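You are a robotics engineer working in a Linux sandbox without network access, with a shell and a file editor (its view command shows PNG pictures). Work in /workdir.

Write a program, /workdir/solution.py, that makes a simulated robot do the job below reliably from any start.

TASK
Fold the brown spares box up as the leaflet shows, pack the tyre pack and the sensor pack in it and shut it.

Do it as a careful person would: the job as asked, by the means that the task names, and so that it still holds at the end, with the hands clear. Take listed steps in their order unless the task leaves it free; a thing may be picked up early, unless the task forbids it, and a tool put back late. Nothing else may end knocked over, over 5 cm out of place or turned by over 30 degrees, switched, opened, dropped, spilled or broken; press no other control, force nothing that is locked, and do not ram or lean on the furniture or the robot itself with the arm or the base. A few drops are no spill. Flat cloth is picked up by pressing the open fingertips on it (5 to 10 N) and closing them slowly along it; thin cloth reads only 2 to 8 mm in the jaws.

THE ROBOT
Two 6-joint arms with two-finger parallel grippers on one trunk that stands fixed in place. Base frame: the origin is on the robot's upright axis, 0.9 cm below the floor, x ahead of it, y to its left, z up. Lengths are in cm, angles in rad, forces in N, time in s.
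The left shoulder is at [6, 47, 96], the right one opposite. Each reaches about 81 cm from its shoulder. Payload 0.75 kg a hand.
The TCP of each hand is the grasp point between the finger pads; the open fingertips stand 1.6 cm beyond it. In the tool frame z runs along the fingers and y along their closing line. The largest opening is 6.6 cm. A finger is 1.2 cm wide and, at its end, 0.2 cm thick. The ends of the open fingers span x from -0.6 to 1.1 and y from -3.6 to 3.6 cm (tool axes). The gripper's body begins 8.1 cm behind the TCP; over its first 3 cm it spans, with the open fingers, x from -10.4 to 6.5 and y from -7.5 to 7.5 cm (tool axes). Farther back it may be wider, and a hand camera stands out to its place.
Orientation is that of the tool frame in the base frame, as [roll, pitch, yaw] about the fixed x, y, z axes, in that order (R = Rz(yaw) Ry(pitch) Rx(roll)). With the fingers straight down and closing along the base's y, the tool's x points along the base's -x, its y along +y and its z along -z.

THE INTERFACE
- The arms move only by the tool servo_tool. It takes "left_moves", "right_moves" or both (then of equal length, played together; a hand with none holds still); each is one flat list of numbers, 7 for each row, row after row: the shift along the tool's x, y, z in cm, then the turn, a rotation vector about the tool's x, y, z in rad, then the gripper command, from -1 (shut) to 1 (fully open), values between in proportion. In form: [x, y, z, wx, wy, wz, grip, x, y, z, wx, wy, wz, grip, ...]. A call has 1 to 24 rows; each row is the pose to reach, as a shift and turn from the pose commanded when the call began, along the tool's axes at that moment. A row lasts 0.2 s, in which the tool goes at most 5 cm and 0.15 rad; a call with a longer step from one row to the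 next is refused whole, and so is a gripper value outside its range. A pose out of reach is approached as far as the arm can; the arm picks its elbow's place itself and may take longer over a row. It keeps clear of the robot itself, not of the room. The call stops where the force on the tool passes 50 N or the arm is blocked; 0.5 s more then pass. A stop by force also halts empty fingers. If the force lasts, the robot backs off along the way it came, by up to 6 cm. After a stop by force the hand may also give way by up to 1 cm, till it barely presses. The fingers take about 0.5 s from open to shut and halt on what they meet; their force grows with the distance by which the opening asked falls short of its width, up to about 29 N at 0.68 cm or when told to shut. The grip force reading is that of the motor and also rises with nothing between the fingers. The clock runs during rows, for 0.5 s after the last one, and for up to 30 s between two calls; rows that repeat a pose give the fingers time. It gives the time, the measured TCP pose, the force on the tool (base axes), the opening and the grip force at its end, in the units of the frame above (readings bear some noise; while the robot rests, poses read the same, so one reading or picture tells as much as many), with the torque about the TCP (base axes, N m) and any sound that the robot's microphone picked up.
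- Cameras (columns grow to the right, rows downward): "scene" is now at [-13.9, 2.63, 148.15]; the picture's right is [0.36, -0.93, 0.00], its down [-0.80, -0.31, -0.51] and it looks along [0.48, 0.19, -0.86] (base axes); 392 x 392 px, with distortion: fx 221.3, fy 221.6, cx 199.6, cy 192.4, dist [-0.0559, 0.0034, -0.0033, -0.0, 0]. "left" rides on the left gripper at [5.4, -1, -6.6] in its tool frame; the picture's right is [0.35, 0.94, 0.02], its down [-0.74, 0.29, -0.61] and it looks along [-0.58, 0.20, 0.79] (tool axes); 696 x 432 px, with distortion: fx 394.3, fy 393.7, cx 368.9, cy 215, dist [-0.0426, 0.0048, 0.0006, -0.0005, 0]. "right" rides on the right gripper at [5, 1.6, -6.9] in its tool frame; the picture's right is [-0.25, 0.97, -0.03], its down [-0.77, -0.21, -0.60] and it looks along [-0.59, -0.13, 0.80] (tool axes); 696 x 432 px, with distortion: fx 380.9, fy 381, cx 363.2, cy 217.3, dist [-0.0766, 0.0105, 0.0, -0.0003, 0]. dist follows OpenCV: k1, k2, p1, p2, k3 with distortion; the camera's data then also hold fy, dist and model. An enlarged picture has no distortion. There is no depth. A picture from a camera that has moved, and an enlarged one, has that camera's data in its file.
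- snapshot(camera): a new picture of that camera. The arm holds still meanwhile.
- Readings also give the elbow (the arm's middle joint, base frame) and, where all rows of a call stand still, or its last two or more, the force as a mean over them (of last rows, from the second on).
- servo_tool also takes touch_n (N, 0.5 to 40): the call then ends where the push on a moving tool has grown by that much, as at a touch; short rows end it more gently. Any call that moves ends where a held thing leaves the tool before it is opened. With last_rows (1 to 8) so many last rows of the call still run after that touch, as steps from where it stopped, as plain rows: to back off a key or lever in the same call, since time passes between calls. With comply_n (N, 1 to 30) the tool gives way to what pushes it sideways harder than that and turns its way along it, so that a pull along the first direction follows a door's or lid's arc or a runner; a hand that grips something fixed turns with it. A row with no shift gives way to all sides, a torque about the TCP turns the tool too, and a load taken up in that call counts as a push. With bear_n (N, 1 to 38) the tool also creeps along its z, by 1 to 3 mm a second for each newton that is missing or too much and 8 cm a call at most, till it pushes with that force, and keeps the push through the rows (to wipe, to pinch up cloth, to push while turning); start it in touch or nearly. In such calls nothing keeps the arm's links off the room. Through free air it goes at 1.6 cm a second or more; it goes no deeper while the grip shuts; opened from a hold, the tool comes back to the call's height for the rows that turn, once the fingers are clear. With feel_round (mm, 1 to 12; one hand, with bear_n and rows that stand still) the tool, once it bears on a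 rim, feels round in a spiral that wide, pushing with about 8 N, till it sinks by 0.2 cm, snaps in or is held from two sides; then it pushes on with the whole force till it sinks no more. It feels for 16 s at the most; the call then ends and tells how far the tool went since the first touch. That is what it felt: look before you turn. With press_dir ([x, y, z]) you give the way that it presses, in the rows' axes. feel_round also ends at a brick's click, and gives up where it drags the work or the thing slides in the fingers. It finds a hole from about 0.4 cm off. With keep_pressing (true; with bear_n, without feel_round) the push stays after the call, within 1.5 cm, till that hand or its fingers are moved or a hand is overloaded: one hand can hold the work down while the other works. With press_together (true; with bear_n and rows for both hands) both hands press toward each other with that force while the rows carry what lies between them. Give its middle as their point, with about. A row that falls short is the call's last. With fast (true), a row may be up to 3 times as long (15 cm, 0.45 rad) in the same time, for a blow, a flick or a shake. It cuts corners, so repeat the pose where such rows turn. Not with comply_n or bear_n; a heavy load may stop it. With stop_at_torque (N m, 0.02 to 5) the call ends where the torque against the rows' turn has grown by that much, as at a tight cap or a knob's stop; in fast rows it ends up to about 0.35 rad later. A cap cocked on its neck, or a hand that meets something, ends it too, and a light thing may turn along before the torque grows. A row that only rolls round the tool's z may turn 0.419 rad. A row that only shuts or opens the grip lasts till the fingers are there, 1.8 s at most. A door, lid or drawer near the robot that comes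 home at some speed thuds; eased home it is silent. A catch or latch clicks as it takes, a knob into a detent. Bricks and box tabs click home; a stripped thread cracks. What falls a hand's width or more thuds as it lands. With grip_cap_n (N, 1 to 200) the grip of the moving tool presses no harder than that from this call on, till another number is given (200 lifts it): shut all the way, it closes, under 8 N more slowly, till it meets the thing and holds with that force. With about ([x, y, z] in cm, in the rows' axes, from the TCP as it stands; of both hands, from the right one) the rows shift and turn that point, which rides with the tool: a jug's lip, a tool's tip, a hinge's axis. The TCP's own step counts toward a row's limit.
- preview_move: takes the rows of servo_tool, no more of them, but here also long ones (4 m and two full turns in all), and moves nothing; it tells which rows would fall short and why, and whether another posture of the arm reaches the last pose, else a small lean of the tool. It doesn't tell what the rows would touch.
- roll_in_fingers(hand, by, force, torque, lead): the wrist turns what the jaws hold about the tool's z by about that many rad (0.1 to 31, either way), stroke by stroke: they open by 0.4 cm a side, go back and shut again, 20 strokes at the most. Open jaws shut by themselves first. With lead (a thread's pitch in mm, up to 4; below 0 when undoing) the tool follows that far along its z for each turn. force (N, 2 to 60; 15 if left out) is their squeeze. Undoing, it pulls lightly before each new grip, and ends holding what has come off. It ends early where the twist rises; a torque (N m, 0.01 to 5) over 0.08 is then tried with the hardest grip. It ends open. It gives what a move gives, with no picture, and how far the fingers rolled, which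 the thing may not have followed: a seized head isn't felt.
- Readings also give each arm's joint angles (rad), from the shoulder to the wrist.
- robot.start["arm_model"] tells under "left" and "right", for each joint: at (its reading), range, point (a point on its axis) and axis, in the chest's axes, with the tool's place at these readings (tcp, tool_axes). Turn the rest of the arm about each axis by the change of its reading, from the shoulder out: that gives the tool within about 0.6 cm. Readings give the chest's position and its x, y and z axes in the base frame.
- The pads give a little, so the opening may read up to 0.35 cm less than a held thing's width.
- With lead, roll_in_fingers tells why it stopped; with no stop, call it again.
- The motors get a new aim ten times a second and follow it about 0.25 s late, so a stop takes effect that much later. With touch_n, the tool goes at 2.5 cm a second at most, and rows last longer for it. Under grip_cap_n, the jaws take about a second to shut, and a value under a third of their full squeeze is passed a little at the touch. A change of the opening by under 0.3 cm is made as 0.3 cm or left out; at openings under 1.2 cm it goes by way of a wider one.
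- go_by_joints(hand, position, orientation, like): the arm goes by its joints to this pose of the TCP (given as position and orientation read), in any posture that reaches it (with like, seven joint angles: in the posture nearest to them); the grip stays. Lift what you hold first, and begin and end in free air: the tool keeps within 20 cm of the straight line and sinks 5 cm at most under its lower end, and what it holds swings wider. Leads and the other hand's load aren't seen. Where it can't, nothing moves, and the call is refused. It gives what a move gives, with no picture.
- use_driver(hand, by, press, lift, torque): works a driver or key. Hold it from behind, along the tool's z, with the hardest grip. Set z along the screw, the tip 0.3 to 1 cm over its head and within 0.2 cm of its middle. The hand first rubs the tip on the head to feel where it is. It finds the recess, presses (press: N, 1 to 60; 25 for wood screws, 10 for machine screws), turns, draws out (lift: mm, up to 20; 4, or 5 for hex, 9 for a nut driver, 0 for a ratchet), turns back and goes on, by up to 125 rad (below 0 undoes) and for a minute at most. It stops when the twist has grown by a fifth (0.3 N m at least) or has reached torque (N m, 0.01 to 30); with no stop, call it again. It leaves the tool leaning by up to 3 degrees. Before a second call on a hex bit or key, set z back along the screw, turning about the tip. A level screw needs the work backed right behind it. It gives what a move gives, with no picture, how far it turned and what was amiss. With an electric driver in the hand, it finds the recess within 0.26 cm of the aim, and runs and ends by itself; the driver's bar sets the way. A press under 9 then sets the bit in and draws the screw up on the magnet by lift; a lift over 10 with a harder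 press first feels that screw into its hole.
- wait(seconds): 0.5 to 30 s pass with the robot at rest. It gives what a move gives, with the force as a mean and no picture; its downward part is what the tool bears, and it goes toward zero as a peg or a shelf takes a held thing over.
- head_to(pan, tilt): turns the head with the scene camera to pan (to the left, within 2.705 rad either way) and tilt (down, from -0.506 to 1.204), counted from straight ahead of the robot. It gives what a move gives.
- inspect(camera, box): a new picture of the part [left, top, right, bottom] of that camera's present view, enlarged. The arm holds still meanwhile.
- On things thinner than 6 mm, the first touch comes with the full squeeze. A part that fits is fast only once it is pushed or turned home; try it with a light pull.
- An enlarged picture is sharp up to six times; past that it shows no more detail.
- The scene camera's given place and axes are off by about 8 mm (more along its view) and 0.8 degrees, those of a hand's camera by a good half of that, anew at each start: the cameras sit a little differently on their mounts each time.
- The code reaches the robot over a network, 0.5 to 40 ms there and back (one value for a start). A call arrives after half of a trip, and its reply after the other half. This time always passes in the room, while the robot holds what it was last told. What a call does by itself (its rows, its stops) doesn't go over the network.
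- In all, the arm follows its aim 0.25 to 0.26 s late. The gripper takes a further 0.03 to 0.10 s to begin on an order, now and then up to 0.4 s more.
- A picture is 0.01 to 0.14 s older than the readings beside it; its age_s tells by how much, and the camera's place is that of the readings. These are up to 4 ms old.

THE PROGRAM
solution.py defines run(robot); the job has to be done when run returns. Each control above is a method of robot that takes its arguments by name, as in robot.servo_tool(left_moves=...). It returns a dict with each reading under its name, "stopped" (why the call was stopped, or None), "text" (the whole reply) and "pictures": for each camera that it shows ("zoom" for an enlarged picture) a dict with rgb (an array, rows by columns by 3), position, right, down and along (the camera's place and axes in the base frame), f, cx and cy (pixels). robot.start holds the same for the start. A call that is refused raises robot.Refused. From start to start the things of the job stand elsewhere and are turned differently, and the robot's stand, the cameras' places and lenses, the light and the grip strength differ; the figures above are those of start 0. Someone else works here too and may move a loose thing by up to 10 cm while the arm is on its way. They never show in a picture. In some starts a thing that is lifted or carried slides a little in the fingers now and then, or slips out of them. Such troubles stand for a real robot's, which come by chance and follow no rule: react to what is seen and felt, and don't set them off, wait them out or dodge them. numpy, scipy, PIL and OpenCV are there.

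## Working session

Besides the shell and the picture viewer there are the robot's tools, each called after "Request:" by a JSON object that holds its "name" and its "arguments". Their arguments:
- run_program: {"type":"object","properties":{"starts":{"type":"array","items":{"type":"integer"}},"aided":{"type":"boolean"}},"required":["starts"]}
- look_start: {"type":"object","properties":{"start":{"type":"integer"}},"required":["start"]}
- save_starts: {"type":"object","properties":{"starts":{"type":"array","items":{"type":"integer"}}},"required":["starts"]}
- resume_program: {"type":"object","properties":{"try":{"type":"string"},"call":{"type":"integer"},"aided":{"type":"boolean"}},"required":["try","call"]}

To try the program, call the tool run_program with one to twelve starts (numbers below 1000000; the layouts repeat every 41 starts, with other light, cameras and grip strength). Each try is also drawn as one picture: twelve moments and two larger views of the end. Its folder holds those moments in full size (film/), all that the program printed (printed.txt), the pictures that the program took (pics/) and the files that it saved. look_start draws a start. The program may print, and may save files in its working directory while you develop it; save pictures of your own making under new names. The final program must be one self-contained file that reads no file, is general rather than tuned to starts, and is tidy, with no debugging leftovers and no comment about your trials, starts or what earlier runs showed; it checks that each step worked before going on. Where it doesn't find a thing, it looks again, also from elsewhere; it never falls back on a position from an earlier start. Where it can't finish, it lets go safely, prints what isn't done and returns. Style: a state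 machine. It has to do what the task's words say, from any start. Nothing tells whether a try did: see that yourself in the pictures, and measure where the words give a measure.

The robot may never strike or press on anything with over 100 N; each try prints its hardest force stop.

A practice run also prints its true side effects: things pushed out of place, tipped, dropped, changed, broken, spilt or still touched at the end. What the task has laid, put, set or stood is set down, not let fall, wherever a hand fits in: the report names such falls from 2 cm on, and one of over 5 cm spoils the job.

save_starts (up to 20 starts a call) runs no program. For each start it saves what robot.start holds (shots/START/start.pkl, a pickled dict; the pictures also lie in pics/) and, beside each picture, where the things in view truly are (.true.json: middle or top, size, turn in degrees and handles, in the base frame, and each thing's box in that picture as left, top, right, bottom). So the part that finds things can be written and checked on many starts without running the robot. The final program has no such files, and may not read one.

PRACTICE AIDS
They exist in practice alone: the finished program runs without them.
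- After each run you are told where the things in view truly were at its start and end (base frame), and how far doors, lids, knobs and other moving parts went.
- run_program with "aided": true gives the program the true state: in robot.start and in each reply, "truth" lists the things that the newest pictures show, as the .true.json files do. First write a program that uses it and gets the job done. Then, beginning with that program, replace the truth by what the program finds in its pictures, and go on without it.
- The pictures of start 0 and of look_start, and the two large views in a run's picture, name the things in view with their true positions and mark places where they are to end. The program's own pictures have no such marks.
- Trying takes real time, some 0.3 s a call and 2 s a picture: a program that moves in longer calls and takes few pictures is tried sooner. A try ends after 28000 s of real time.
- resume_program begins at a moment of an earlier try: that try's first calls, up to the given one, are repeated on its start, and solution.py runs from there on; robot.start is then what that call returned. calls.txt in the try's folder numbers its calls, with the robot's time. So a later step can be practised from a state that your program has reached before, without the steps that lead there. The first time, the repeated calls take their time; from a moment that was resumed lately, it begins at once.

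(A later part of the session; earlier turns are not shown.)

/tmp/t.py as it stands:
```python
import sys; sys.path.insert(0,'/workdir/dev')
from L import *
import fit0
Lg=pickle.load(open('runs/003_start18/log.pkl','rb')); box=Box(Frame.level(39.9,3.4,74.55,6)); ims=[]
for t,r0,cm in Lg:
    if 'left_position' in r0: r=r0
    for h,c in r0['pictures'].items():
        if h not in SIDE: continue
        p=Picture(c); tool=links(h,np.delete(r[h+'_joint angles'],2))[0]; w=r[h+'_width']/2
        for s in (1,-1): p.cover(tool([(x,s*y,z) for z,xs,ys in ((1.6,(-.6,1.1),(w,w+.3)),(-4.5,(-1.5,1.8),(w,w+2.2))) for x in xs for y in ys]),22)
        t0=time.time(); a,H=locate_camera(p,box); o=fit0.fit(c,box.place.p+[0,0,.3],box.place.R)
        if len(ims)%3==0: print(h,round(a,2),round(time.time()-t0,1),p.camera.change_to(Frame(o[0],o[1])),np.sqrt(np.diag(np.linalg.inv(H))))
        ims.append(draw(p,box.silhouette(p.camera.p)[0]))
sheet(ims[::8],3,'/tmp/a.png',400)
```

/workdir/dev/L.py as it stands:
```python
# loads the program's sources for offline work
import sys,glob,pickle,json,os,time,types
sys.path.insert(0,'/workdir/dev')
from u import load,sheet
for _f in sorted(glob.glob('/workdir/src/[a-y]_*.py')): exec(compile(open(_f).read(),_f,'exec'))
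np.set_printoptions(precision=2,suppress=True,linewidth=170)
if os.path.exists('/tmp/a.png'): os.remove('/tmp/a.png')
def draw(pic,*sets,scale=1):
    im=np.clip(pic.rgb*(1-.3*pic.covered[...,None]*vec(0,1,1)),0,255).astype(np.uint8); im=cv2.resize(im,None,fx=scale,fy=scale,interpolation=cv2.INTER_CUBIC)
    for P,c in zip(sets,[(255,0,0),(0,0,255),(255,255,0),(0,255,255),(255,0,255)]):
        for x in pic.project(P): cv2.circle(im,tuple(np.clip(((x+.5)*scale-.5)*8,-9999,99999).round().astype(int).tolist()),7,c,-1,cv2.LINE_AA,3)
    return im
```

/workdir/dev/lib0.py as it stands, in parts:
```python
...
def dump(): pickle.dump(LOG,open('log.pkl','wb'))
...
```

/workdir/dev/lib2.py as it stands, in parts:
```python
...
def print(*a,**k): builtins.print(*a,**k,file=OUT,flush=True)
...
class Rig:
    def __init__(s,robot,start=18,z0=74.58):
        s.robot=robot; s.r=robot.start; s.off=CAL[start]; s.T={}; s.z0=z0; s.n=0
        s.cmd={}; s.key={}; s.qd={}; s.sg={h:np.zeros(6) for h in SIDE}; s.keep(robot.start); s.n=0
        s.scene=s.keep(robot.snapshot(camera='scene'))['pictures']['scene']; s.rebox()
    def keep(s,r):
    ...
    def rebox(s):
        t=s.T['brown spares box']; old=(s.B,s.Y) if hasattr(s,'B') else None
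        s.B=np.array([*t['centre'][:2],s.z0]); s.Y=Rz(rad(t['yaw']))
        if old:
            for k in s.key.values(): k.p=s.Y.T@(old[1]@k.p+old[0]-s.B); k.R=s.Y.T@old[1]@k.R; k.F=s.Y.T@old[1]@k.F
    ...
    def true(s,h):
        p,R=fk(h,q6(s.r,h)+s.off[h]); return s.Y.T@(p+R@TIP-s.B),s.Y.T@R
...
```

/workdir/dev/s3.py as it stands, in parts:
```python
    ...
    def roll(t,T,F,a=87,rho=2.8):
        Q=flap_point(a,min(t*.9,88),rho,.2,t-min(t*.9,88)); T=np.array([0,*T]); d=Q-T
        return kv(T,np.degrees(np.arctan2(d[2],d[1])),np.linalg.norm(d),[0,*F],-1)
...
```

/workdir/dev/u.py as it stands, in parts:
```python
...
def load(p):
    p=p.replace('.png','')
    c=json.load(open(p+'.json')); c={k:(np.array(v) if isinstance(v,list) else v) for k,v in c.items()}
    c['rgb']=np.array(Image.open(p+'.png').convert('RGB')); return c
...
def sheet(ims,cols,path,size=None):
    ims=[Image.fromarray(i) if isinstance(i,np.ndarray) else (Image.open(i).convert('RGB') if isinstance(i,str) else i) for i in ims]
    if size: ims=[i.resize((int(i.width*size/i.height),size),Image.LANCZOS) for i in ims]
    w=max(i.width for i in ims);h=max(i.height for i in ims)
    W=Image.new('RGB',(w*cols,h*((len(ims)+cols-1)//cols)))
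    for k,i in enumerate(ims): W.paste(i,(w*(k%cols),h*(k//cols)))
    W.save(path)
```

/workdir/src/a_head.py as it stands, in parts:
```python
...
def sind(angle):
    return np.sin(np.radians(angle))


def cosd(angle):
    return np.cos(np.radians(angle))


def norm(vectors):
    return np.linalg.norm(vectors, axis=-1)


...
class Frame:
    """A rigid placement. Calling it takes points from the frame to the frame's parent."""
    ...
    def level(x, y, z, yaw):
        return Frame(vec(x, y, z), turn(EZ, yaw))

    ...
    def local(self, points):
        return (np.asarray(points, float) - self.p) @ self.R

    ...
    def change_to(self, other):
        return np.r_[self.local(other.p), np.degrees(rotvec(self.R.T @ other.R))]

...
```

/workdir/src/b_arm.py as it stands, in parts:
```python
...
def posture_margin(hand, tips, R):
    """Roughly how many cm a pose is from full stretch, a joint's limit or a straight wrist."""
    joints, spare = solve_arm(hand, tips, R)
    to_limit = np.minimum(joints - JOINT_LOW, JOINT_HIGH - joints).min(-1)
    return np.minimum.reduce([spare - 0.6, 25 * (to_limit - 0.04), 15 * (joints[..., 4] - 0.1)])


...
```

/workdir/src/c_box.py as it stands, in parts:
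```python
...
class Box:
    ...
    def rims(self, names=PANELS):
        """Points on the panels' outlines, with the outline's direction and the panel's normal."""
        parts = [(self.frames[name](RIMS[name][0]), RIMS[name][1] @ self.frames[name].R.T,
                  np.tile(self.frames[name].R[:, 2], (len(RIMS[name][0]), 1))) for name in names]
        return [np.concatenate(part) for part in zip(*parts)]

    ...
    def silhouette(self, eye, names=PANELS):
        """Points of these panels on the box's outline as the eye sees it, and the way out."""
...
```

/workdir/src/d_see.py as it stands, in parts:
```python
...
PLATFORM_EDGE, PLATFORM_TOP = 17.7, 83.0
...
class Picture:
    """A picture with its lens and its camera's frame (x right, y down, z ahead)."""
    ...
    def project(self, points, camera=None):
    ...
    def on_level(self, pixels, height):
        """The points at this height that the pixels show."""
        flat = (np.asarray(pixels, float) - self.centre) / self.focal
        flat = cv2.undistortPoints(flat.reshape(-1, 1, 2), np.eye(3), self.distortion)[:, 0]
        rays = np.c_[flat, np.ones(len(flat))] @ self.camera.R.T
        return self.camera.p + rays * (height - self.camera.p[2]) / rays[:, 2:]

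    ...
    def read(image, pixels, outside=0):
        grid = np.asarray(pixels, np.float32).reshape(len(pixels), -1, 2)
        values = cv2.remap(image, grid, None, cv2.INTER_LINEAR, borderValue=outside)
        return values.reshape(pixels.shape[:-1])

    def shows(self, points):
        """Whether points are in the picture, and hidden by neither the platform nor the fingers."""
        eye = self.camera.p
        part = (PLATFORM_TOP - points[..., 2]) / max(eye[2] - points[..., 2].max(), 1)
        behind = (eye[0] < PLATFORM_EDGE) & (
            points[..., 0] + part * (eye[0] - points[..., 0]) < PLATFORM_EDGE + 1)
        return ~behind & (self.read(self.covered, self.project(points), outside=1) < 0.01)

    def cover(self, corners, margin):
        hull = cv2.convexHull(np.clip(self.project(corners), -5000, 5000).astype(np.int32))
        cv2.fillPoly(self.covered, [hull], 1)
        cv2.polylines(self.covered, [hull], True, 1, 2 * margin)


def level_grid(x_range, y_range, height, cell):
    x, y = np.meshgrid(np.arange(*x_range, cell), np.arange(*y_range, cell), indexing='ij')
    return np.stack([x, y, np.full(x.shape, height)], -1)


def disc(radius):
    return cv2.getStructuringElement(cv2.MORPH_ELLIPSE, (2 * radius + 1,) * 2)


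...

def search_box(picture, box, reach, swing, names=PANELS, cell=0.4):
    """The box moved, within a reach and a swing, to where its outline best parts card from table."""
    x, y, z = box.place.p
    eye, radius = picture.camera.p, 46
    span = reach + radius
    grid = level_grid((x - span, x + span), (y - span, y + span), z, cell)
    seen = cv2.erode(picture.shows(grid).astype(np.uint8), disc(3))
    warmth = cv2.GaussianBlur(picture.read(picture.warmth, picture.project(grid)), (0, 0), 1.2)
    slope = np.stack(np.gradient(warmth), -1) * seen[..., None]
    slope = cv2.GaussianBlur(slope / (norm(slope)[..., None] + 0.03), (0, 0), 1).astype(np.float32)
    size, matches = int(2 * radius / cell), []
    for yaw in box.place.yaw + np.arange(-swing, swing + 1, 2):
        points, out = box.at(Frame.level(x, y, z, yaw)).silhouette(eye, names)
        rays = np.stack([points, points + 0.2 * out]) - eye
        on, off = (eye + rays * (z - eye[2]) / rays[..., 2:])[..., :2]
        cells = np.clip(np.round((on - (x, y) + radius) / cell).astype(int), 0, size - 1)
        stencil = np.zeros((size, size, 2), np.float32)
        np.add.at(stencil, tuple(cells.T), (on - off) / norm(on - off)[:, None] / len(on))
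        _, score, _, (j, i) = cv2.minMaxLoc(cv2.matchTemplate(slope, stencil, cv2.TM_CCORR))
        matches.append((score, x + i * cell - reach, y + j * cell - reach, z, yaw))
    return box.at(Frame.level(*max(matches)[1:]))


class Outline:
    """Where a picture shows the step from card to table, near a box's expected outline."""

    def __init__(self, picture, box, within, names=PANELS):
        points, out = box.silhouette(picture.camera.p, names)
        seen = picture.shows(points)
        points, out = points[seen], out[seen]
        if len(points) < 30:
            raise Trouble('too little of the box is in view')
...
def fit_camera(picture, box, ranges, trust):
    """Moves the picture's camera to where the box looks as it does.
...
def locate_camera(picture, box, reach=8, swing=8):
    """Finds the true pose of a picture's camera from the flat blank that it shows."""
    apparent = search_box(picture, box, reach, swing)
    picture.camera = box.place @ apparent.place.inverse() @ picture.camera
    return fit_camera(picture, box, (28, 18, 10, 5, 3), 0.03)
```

```bash
cd /workdir; python3 - <<'EOF'
s=open('/tmp/t.py').read()
s=s.replace("        t0=time.time(); a,H=locate_camera(p,box); o=","        t0=time.time()\n        try: a,H=locate_camera(p,box)\n        except Trouble: print('fail',len(ims),t); continue\n        o=").replace("if len(ims)%3==0:","if o and (len(ims)%3==0 or a<.7):")
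open('/tmp/t.py','w').write(s)
EOF
python3 /tmp/t.py
```

```text
fail 0 snap
fail 0 snapTraceback (most recent call last):
  File "/tmp/t.py", line 17, in <module>
    sheet(ims[::8],3,'/tmp/a.png',400)
    ~~~~~^^^^^^^^^^^^^^^^^^^^^^^^^^^^^
  File "/workdir/dev/u.py", line 23, in sheet
    w=max(i.width for i in ims);h=max(i.height for i in ims)
ValueError: max() iterable argument is empty
```

View /tmp/a.png

```text
The path /tmp/a.png does not exist. Please provide a valid path.
```

```bash
cd /workdir; ls -la runs/00[2-6]*/ runs/*/cal.pkl | head -60; df -h /workdir | tail -1; ls runs/004*/pics | head -5;  ls runs/005*/pics | head -5
```

```text
-rw-r--r-- 1 agent agent 23103 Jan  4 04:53 runs/004_start18/cal.pkl

runs/002_start0/:
total 644
drwxr-xr-x  2 agent agent   4096 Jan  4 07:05 .
drwxr-xr-x 56 agent agent   4096 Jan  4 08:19 ..
-rw-r--r--  1 agent agent    112 Jan  1  1970 calls.txt
-rw-r--r--  1 agent agent 638673 Jan  1  1970 film.png
-rw-r--r--  1 agent agent   3213 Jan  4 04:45 printed.txt
-rw-r--r--  1 agent agent    588 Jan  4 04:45 solution.py

runs/003_start18/:
total 6604
drwxr-xr-x  2 agent agent    4096 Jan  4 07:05 .
drwxr-xr-x 56 agent agent    4096 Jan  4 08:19 ..
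-rw-r--r--  1 agent agent     311 Jan  1  1970 calls.txt
-rw-r--r--  1 agent agent  765243 Jan  1  1970 film.png
-rw-r--r--  1 agent agent 5971493 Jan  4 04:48 log.pkl
-rw-r--r--  1 agent agent    1942 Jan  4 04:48 printed.txt
-rw-r--r--  1 agent agent    4396 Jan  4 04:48 solution.py

runs/004_start18/:
total 908
drwxr-xr-x  2 agent agent   4096 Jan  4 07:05 .
drwxr-xr-x 56 agent agent   4096 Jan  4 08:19 ..
-rw-r--r--  1 agent agent  23103 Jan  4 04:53 cal.pkl
-rw-r--r--  1 agent agent   2808 Jan  1  1970 calls.txt
-rw-r--r--  1 agent agent 883916 Jan  1  1970 film.png
-rw-r--r--  1 agent agent      0 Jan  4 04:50 printed.txt
-rw-r--r--  1 agent agent   6111 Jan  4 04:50 solution.py

runs/005_start18/:
total 836
drwxr-xr-x  2 agent agent   4096 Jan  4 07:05 .
drwxr-xr-x 56 agent agent   4096 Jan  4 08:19 ..
-rw-r--r--  1 agent agent    418 Jan  1  1970 calls.txt
-rw-r--r--  1 agent agent 823819 Jan  1  1970 film.png
-rw-r--r--  1 agent agent   3122 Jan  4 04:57 printed.txt
-rw-r--r--  1 agent agent  10965 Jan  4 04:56 solution.py

runs/006_start18/:
total 4084
drwxr-xr-x  2 agent agent    4096 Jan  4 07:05 .
drwxr-xr-x 56 agent agent    4096 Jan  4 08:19 ..
-rw-r--r--  1 agent agent     370 Jan  1  1970 calls.txt
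-rw-r--r--  1 agent agent  869699 Jan  1  1970 film.png
-rw-r--r--  1 agent agent 3279645 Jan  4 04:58 log.pkl
-rw-r--r--  1 agent agent    1561 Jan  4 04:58 out.txt
-rw-r--r--  1 agent agent       0 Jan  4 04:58 printed.txt
-rw-r--r--  1 agent agent   11870 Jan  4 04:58 solution.py
/dev/vda        252G  1.6G   80G   2% /ls: cannot access 'runs/004*/pics': No such file or directory
ls: cannot access 'runs/005*/pics': No such file or directory
```

```bash
cd /workdir/src && python3 - <<'EOF'
s=open('d_see.py').read()
a=s.index('def search_box'); b=s.index('class Outline')
s=s[:a]+'''def search_place(picture, image, outline_at, place, reach, swing, cell=0.4):
    """The place, within a reach and a swing, where the image drops most across an outline."""
    x, y, z = place.p
    eye, radius = picture.camera.p, 46
    span = reach + radius
    grid = level_grid((x - span, x + span), (y - span, y + span), z, cell)
    seen = cv2.erode(picture.shows(grid).astype(np.uint8), disc(3))
    plan = cv2.GaussianBlur(picture.read(image, picture.project(grid)), (0, 0), 1.2)
    slope = np.stack(np.gradient(plan), -1) * seen[..., None]
    slope = cv2.GaussianBlur(slope / (norm(slope)[..., None] + 0.03), (0, 0), 1).astype(np.float32)
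    size, matches = int(2 * radius / cell), []
    for yaw in place.yaw + np.arange(-swing, swing + 1, 2):
        points, out = outline_at(Frame.level(x, y, z, yaw))
        rays = np.stack([points, points + 0.2 * out]) - eye
        on, off = (eye + rays * (z - eye[2]) / rays[..., 2:])[..., :2]
        cells = np.clip(np.round((on - (x, y) + radius) / cell).astype(int), 0, size - 1)
        stencil = np.zeros((size, size, 2), np.float32)
        np.add.at(stencil, tuple(cells.T), (on - off) / norm(on - off)[:, None] / len(on))
        _, score, _, (j, i) = cv2.minMaxLoc(cv2.matchTemplate(slope, stencil, cv2.TM_CCORR))
        matches.append((score, x + i * cell - reach, y + j * cell - reach, z, yaw))
    return Frame.level(*max(matches)[1:])


def search_box(picture, box, reach, swing, names=PANELS):
    return box.at(search_place(picture, picture.warmth,
                               lambda place: box.at(place).silhouette(picture.camera.p, names),
                               box.place, reach, swing))


'''+s[b:]
open('d_see.py','w').write(s)
EOF
cat > e_room.py <<'EOF'
# ---------------------------------------------------------------- the table and what stands on it

LEAFLET_HALF_WIDTH, LEAFLET_DEPTH, LEAFLET_HEIGHT, LEAFLET_LEAN = 21.0, 19.3, 26.5, 27.0
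PACK_HEIGHT = 1.8
PACK_SIZES = {'sensor pack': (7.0, 4.5), 'tyre pack': (9.8, 5.0)}


@dataclass
class Room:
    """The table's height and outline, and the leaflet's frame at the middle of its foot."""
    height: float
    table: np.ndarray
    leaflet: Frame

    def inside_table(self, points):
        edges = np.roll(self.table, -1, 0) - self.table
        inward = edges[:, ::-1] * (-1, 1) / norm(edges)[:, None]
        return (points[..., :2] @ inward.T - (self.table * inward).sum(1)).min(-1)

    def off_leaflet(self, points):
        back, aside, _ = np.moveaxis(self.leaflet.local(points), -1, 0)
        up = points[..., 2] - self.height
        return np.maximum.reduce([up * sind(LEAFLET_LEAN) - back * cosd(LEAFLET_LEAN),
                                  abs(aside) - LEAFLET_HALF_WIDTH, up - LEAFLET_HEIGHT,
                                  back - LEAFLET_DEPTH])

    def hand_margin(self, hand, tips, R):
        """How many cm fingertip poses have to spare, in the arm's reach and in the room."""
        hull = tips[..., None, :] + HAND_HULL @ np.swapaxes(R, -1, -2)
        platform = np.maximum(hull[..., 0] - PLATFORM_EDGE, hull[..., 2] - PLATFORM_TOP - 2) - 0.5
        return np.minimum.reduce([posture_margin(hand, tips, R), platform.min(-1),
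                                  self.off_leaflet(hull).min(-1) - 1, self.off_leaflet(tips) - 2])


def find_leaflet(picture, height):
    def outline_at(place):
        slope = vec(sind(LEAFLET_LEAN), 0, cosd(LEAFLET_LEAN))
        edge = [(aside * EY, -slope) for aside in np.arange(-20, 20.1, 0.5)]
        edge += [(s * LEAFLET_HALF_WIDTH * EY + up * slope, s * EY)
                 for s in (-1, 1) for up in np.arange(1, 18, 0.5)]
        points, out = zip(*edge)
        return place(points), np.array(out) @ place.R.T

    place, paleness = Frame.level(62, 15, height, 0), np.log(picture.rgb[..., 2] + 6)
    for reach, swing in ((28, 40), (12, 6), (3, 4)):
        place = search_place(picture, 0.3 * paleness, outline_at, place, reach, swing)
    return place


def find_table(picture, height):
    """The outline of the green top, counterclockwise, as far as it is in view."""
    grid = level_grid((12, 90), (-80, 95), height, 0.5)
    redness = cv2.medianBlur(picture.read(picture.redness, picture.project(grid)), 5)
    seen = picture.shows(grid)
    middle = seen & (abs(grid[..., 0] - 45) < 18) & (abs(grid[..., 1] - 15) < 48)
    green = seen & (redness < np.percentile(redness[middle], 20) + 0.11)
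    green = cv2.morphologyEx(green.astype(np.uint8), cv2.MORPH_OPEN, disc(2))
    _, blobs = cv2.connectedComponents(green)
    top = (green > 0) & np.isin(blobs, blobs[middle])
    hull = cv2.convexHull(grid[top][:, :2].astype(np.float32))
    return cv2.approxPolyDP(hull, 1.0, True)[:, 0].astype(float)


@dataclass(frozen=True)
class Pack:
    """A pack's frame under its middle, with x along its length, and its length and width."""
    place: Frame
    size: np.ndarray

    def corners(self):
        signs = np.array(list(itertools.product((-0.5, 0.5), (-0.5, 0.5), (0, 1))))
        return self.place(signs * (*self.size, PACK_HEIGHT))


def card_colour(picture, box):
    """The redness and blueness of the card in this picture."""
    points = box.place(level_grid((-8, 9), (-8, 9), CARD, 1))
    pixels = picture.project(points)
    return [np.median(picture.read(image, pixels)[picture.shows(points)])
            for image in (picture.redness, picture.blueness)]


def pack_mask(picture, name, card):
    redness, blueness = picture.redness - card[0], picture.blueness - card[1]
    if name == 'tyre pack':
        return (redness > 0.25) & (redness - blueness > 0.85)
    return (blueness > 0.55) & (blueness - redness > 0.55) & (redness > -0.2)


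def find_pack(picture, name, card, height, room):
    """The pack whose outline fits a patch of its colour on the table, or None."""
    mask = pack_mask(picture, name, card).astype(np.uint8)
    count, blobs, stats, _ = cv2.connectedComponentsWithStats(
        cv2.morphologyEx(cv2.medianBlur(mask, 3), cv2.MORPH_CLOSE, disc(3)))
    ways = np.stack([cosd(np.arange(0, 360, 7.5)), sind(np.arange(0, 360, 7.5))])
    usual, fits = vec(*PACK_SIZES[name]), []

    def pack_of(values):
        return Pack(Frame.level(values[0], values[1], height, values[2]), values[3:])

    for blob in 1 + np.argsort(-stats[1:, cv2.CC_STAT_AREA])[:4]:
        pixels = cv2.convexHull(np.argwhere(blobs == blob)[:, ::-1].astype(np.float32))[:, 0]
        spots = picture.on_level(pixels, height + PACK_HEIGHT / 2)
        centre, extent, _ = cv2.minAreaRect(spots[:, :2].astype(np.float32))
        if room.inside_table(vec(*centre)) < -4 or not 3 < min(extent) <= max(extent) < 15:
            continue
        reach = (pixels @ ways).max(0) + 0.5
        scale = norm(spots.mean(0) - picture.camera.p) / picture.focal[0]

        def misses(values):
            shown = (picture.project(pack_of(values).corners()) @ ways).max(0)
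            return np.r_[scale * (shown - reach), 0.3 * (values[3:] - usual)]

        fits += [least_squares(misses, vec(*centre, yaw, *usual), x_scale=(1, 1, 15, 1, 1))
                 for yaw in range(0, 180, 45)]
    best = min(fits, key=lambda fit: fit.cost, default=None)
    return pack_of(best.x) if best is not None and best.cost < 4 else None


EOF
cd /workdir; cat >> dev/L.py <<'EOF'
def truth(i):
    T={}
    for f in glob.glob(f'/workdir/shots/{i}/pics/*.true.json'):
        for t in json.load(open(f))['things']: T[t['name']]=t
    return T
def tplace(t,dz=None): return Frame.level(*t['centre'][:2],t['foot_top_z'][0],t['yaw'])
EOF
cat > /tmp/t.py <<'EOF'
import sys; sys.path.insert(0,'/workdir/dev')
from L import *
ims=[]; out={}
for i in range(20):
    T=truth(i); p=Picture(pickle.load(open(f'shots/{i}/start.pkl','rb'))['pictures']['scene']); t0=time.time()
    box=search_box(p,Box(Frame.level(42,12,74,0)),32,50); a,_=fit_camera(p,box,(4,3),.03)
    table=find_table(p,74); card=card_colour(p,box); p.cover(box.rims()[0],2); room=Room(74,table,find_leaflet(p,74))
    L=[t for n,t in T.items() if 'leaf' in n]
    print(i,tplace(T['brown spares box']).change_to(box.place),round(a,2),room.leaflet.p[:2],round(room.leaflet.yaw),L and (room.leaflet.local(L[0]['centre']),L[0]['yaw']+90),round(time.time()-t0,1))
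    tb=np.concatenate([np.linspace(a,b,40) for a,b in zip(table,np.roll(table,1,0))])
    ims.append(draw(p,np.c_[tb,[74]*len(tb)],room.leaflet([(0,y,0) for y in range(-21,22)]+[(.51*h,s*21,h) for s in (1,-1) for h in range(27)]))[20:300])
    out[i]=(tplace(T['brown spares box']).p,T['brown spares box']['yaw'],table,room.leaflet.p,room.leaflet.yaw,{n:T[n] for n in PACK_SIZES})
pickle.dump(out,open('/workdir/dev/rooms.pkl','wb'))
sheet(ims,5,'/tmp/a.png')
EOF
python3 /tmp/t.py
```

```text
0 [ 1.95 -0.25 -0.9   0.    0.   -2.  ] 0.99 [67.8 20. ] 6 [] 1.3
1 [-0.38 -0.77  0.2   0.    0.    1.  ] 0.95 [71.4 20. ] -4 [] 1.4
2 [-0.38 -0.76 -0.9   0.    0.    0.  ] 1.0 [50.6 24.4] 4 (array([10.18,  0.79, 14.1 ]), 4.0) 1.4
3 [ 2.07  1.48 -0.9   0.    0.   -2.  ] 0.94 [67.  -0.4] -8 [] 1.4
4 [-0.04 -2.69  0.1   0.    0.    0.  ] 0.97 [59.  25.6] -6 [] 1.3
5 [-0.27  0.17 -0.3   0.    0.   -2.  ] 0.99 [65.  20.4] 22 [] 1.5
6 [ 2.91  0.05 -0.6   0.    0.   -1.  ] 0.89 [57.8 26.8] -8 (array([ 6.63,  0.23, 13.9 ]), -6.0) 1.5
7 [-0.    0.51 -0.1   0.    0.   -1.  ] 0.99 [52.6 22.8] 12 (array([ 8.92, -0.36, 13.4 ]), 16.0) 1.4
8 [ 0.84  3.44 -0.5   0.    0.   -1.  ] 0.98 [59.4  6.4] -16 [] 1.4
9 [ 0.84 -0.33 -0.4   0.    0.   -1.  ] 0.96 [55. 28.] 6 [] 1.3
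10 [0.52 0.26 0.6  0.   0.   0.  ] 1.0 [50.6 25.2] 4 (array([ 9.01, -0.13, 12.7 ]), 5.0) 1.3
11 [-0.45  0.22  0.    0.    0.    0.  ] 0.99 [56.2 22. ] 8 [] 1.4
12 [-1.18 -2.18  0.9   0.    0.    1.  ] 1.0 [70.6 16.8] -10 [] 1.4
13 [ 0.33 -1.15  1.    0.    0.    0.  ] 0.99 [58.6  3.6] 4 [] 1.3
14 [ 0.35 -1.77  0.7   0.    0.    0.  ] 0.99 [71.4 22.4] 0 [] 1.3
15 [ 1.87  0.77 -0.9   0.    0.    2.  ] 0.99 [60.6 30.8] 8 [] 1.4
16 [-0.3  -1.08  0.7   0.    0.    1.  ] 1.0 [55.4 16.8] 0 (array([10.5,  0.9, 12.6]), 0.0) 1.4
17 [-1.46  0.88 -0.7   0.    0.   -1.  ] 0.96 [61.  -0.8] 2 [] 1.5
18 [-0.36 -0.57 -0.6   0.    0.    0.  ] 0.91 [77.  51.6] 40 [] 1.4
19 [-0.1 -1.1  0.3  0.   0.   1. ] 0.98 [56.2 12. ] 22 (array([10.43, -0.33, 13.  ]), 22.0) 1.4
```

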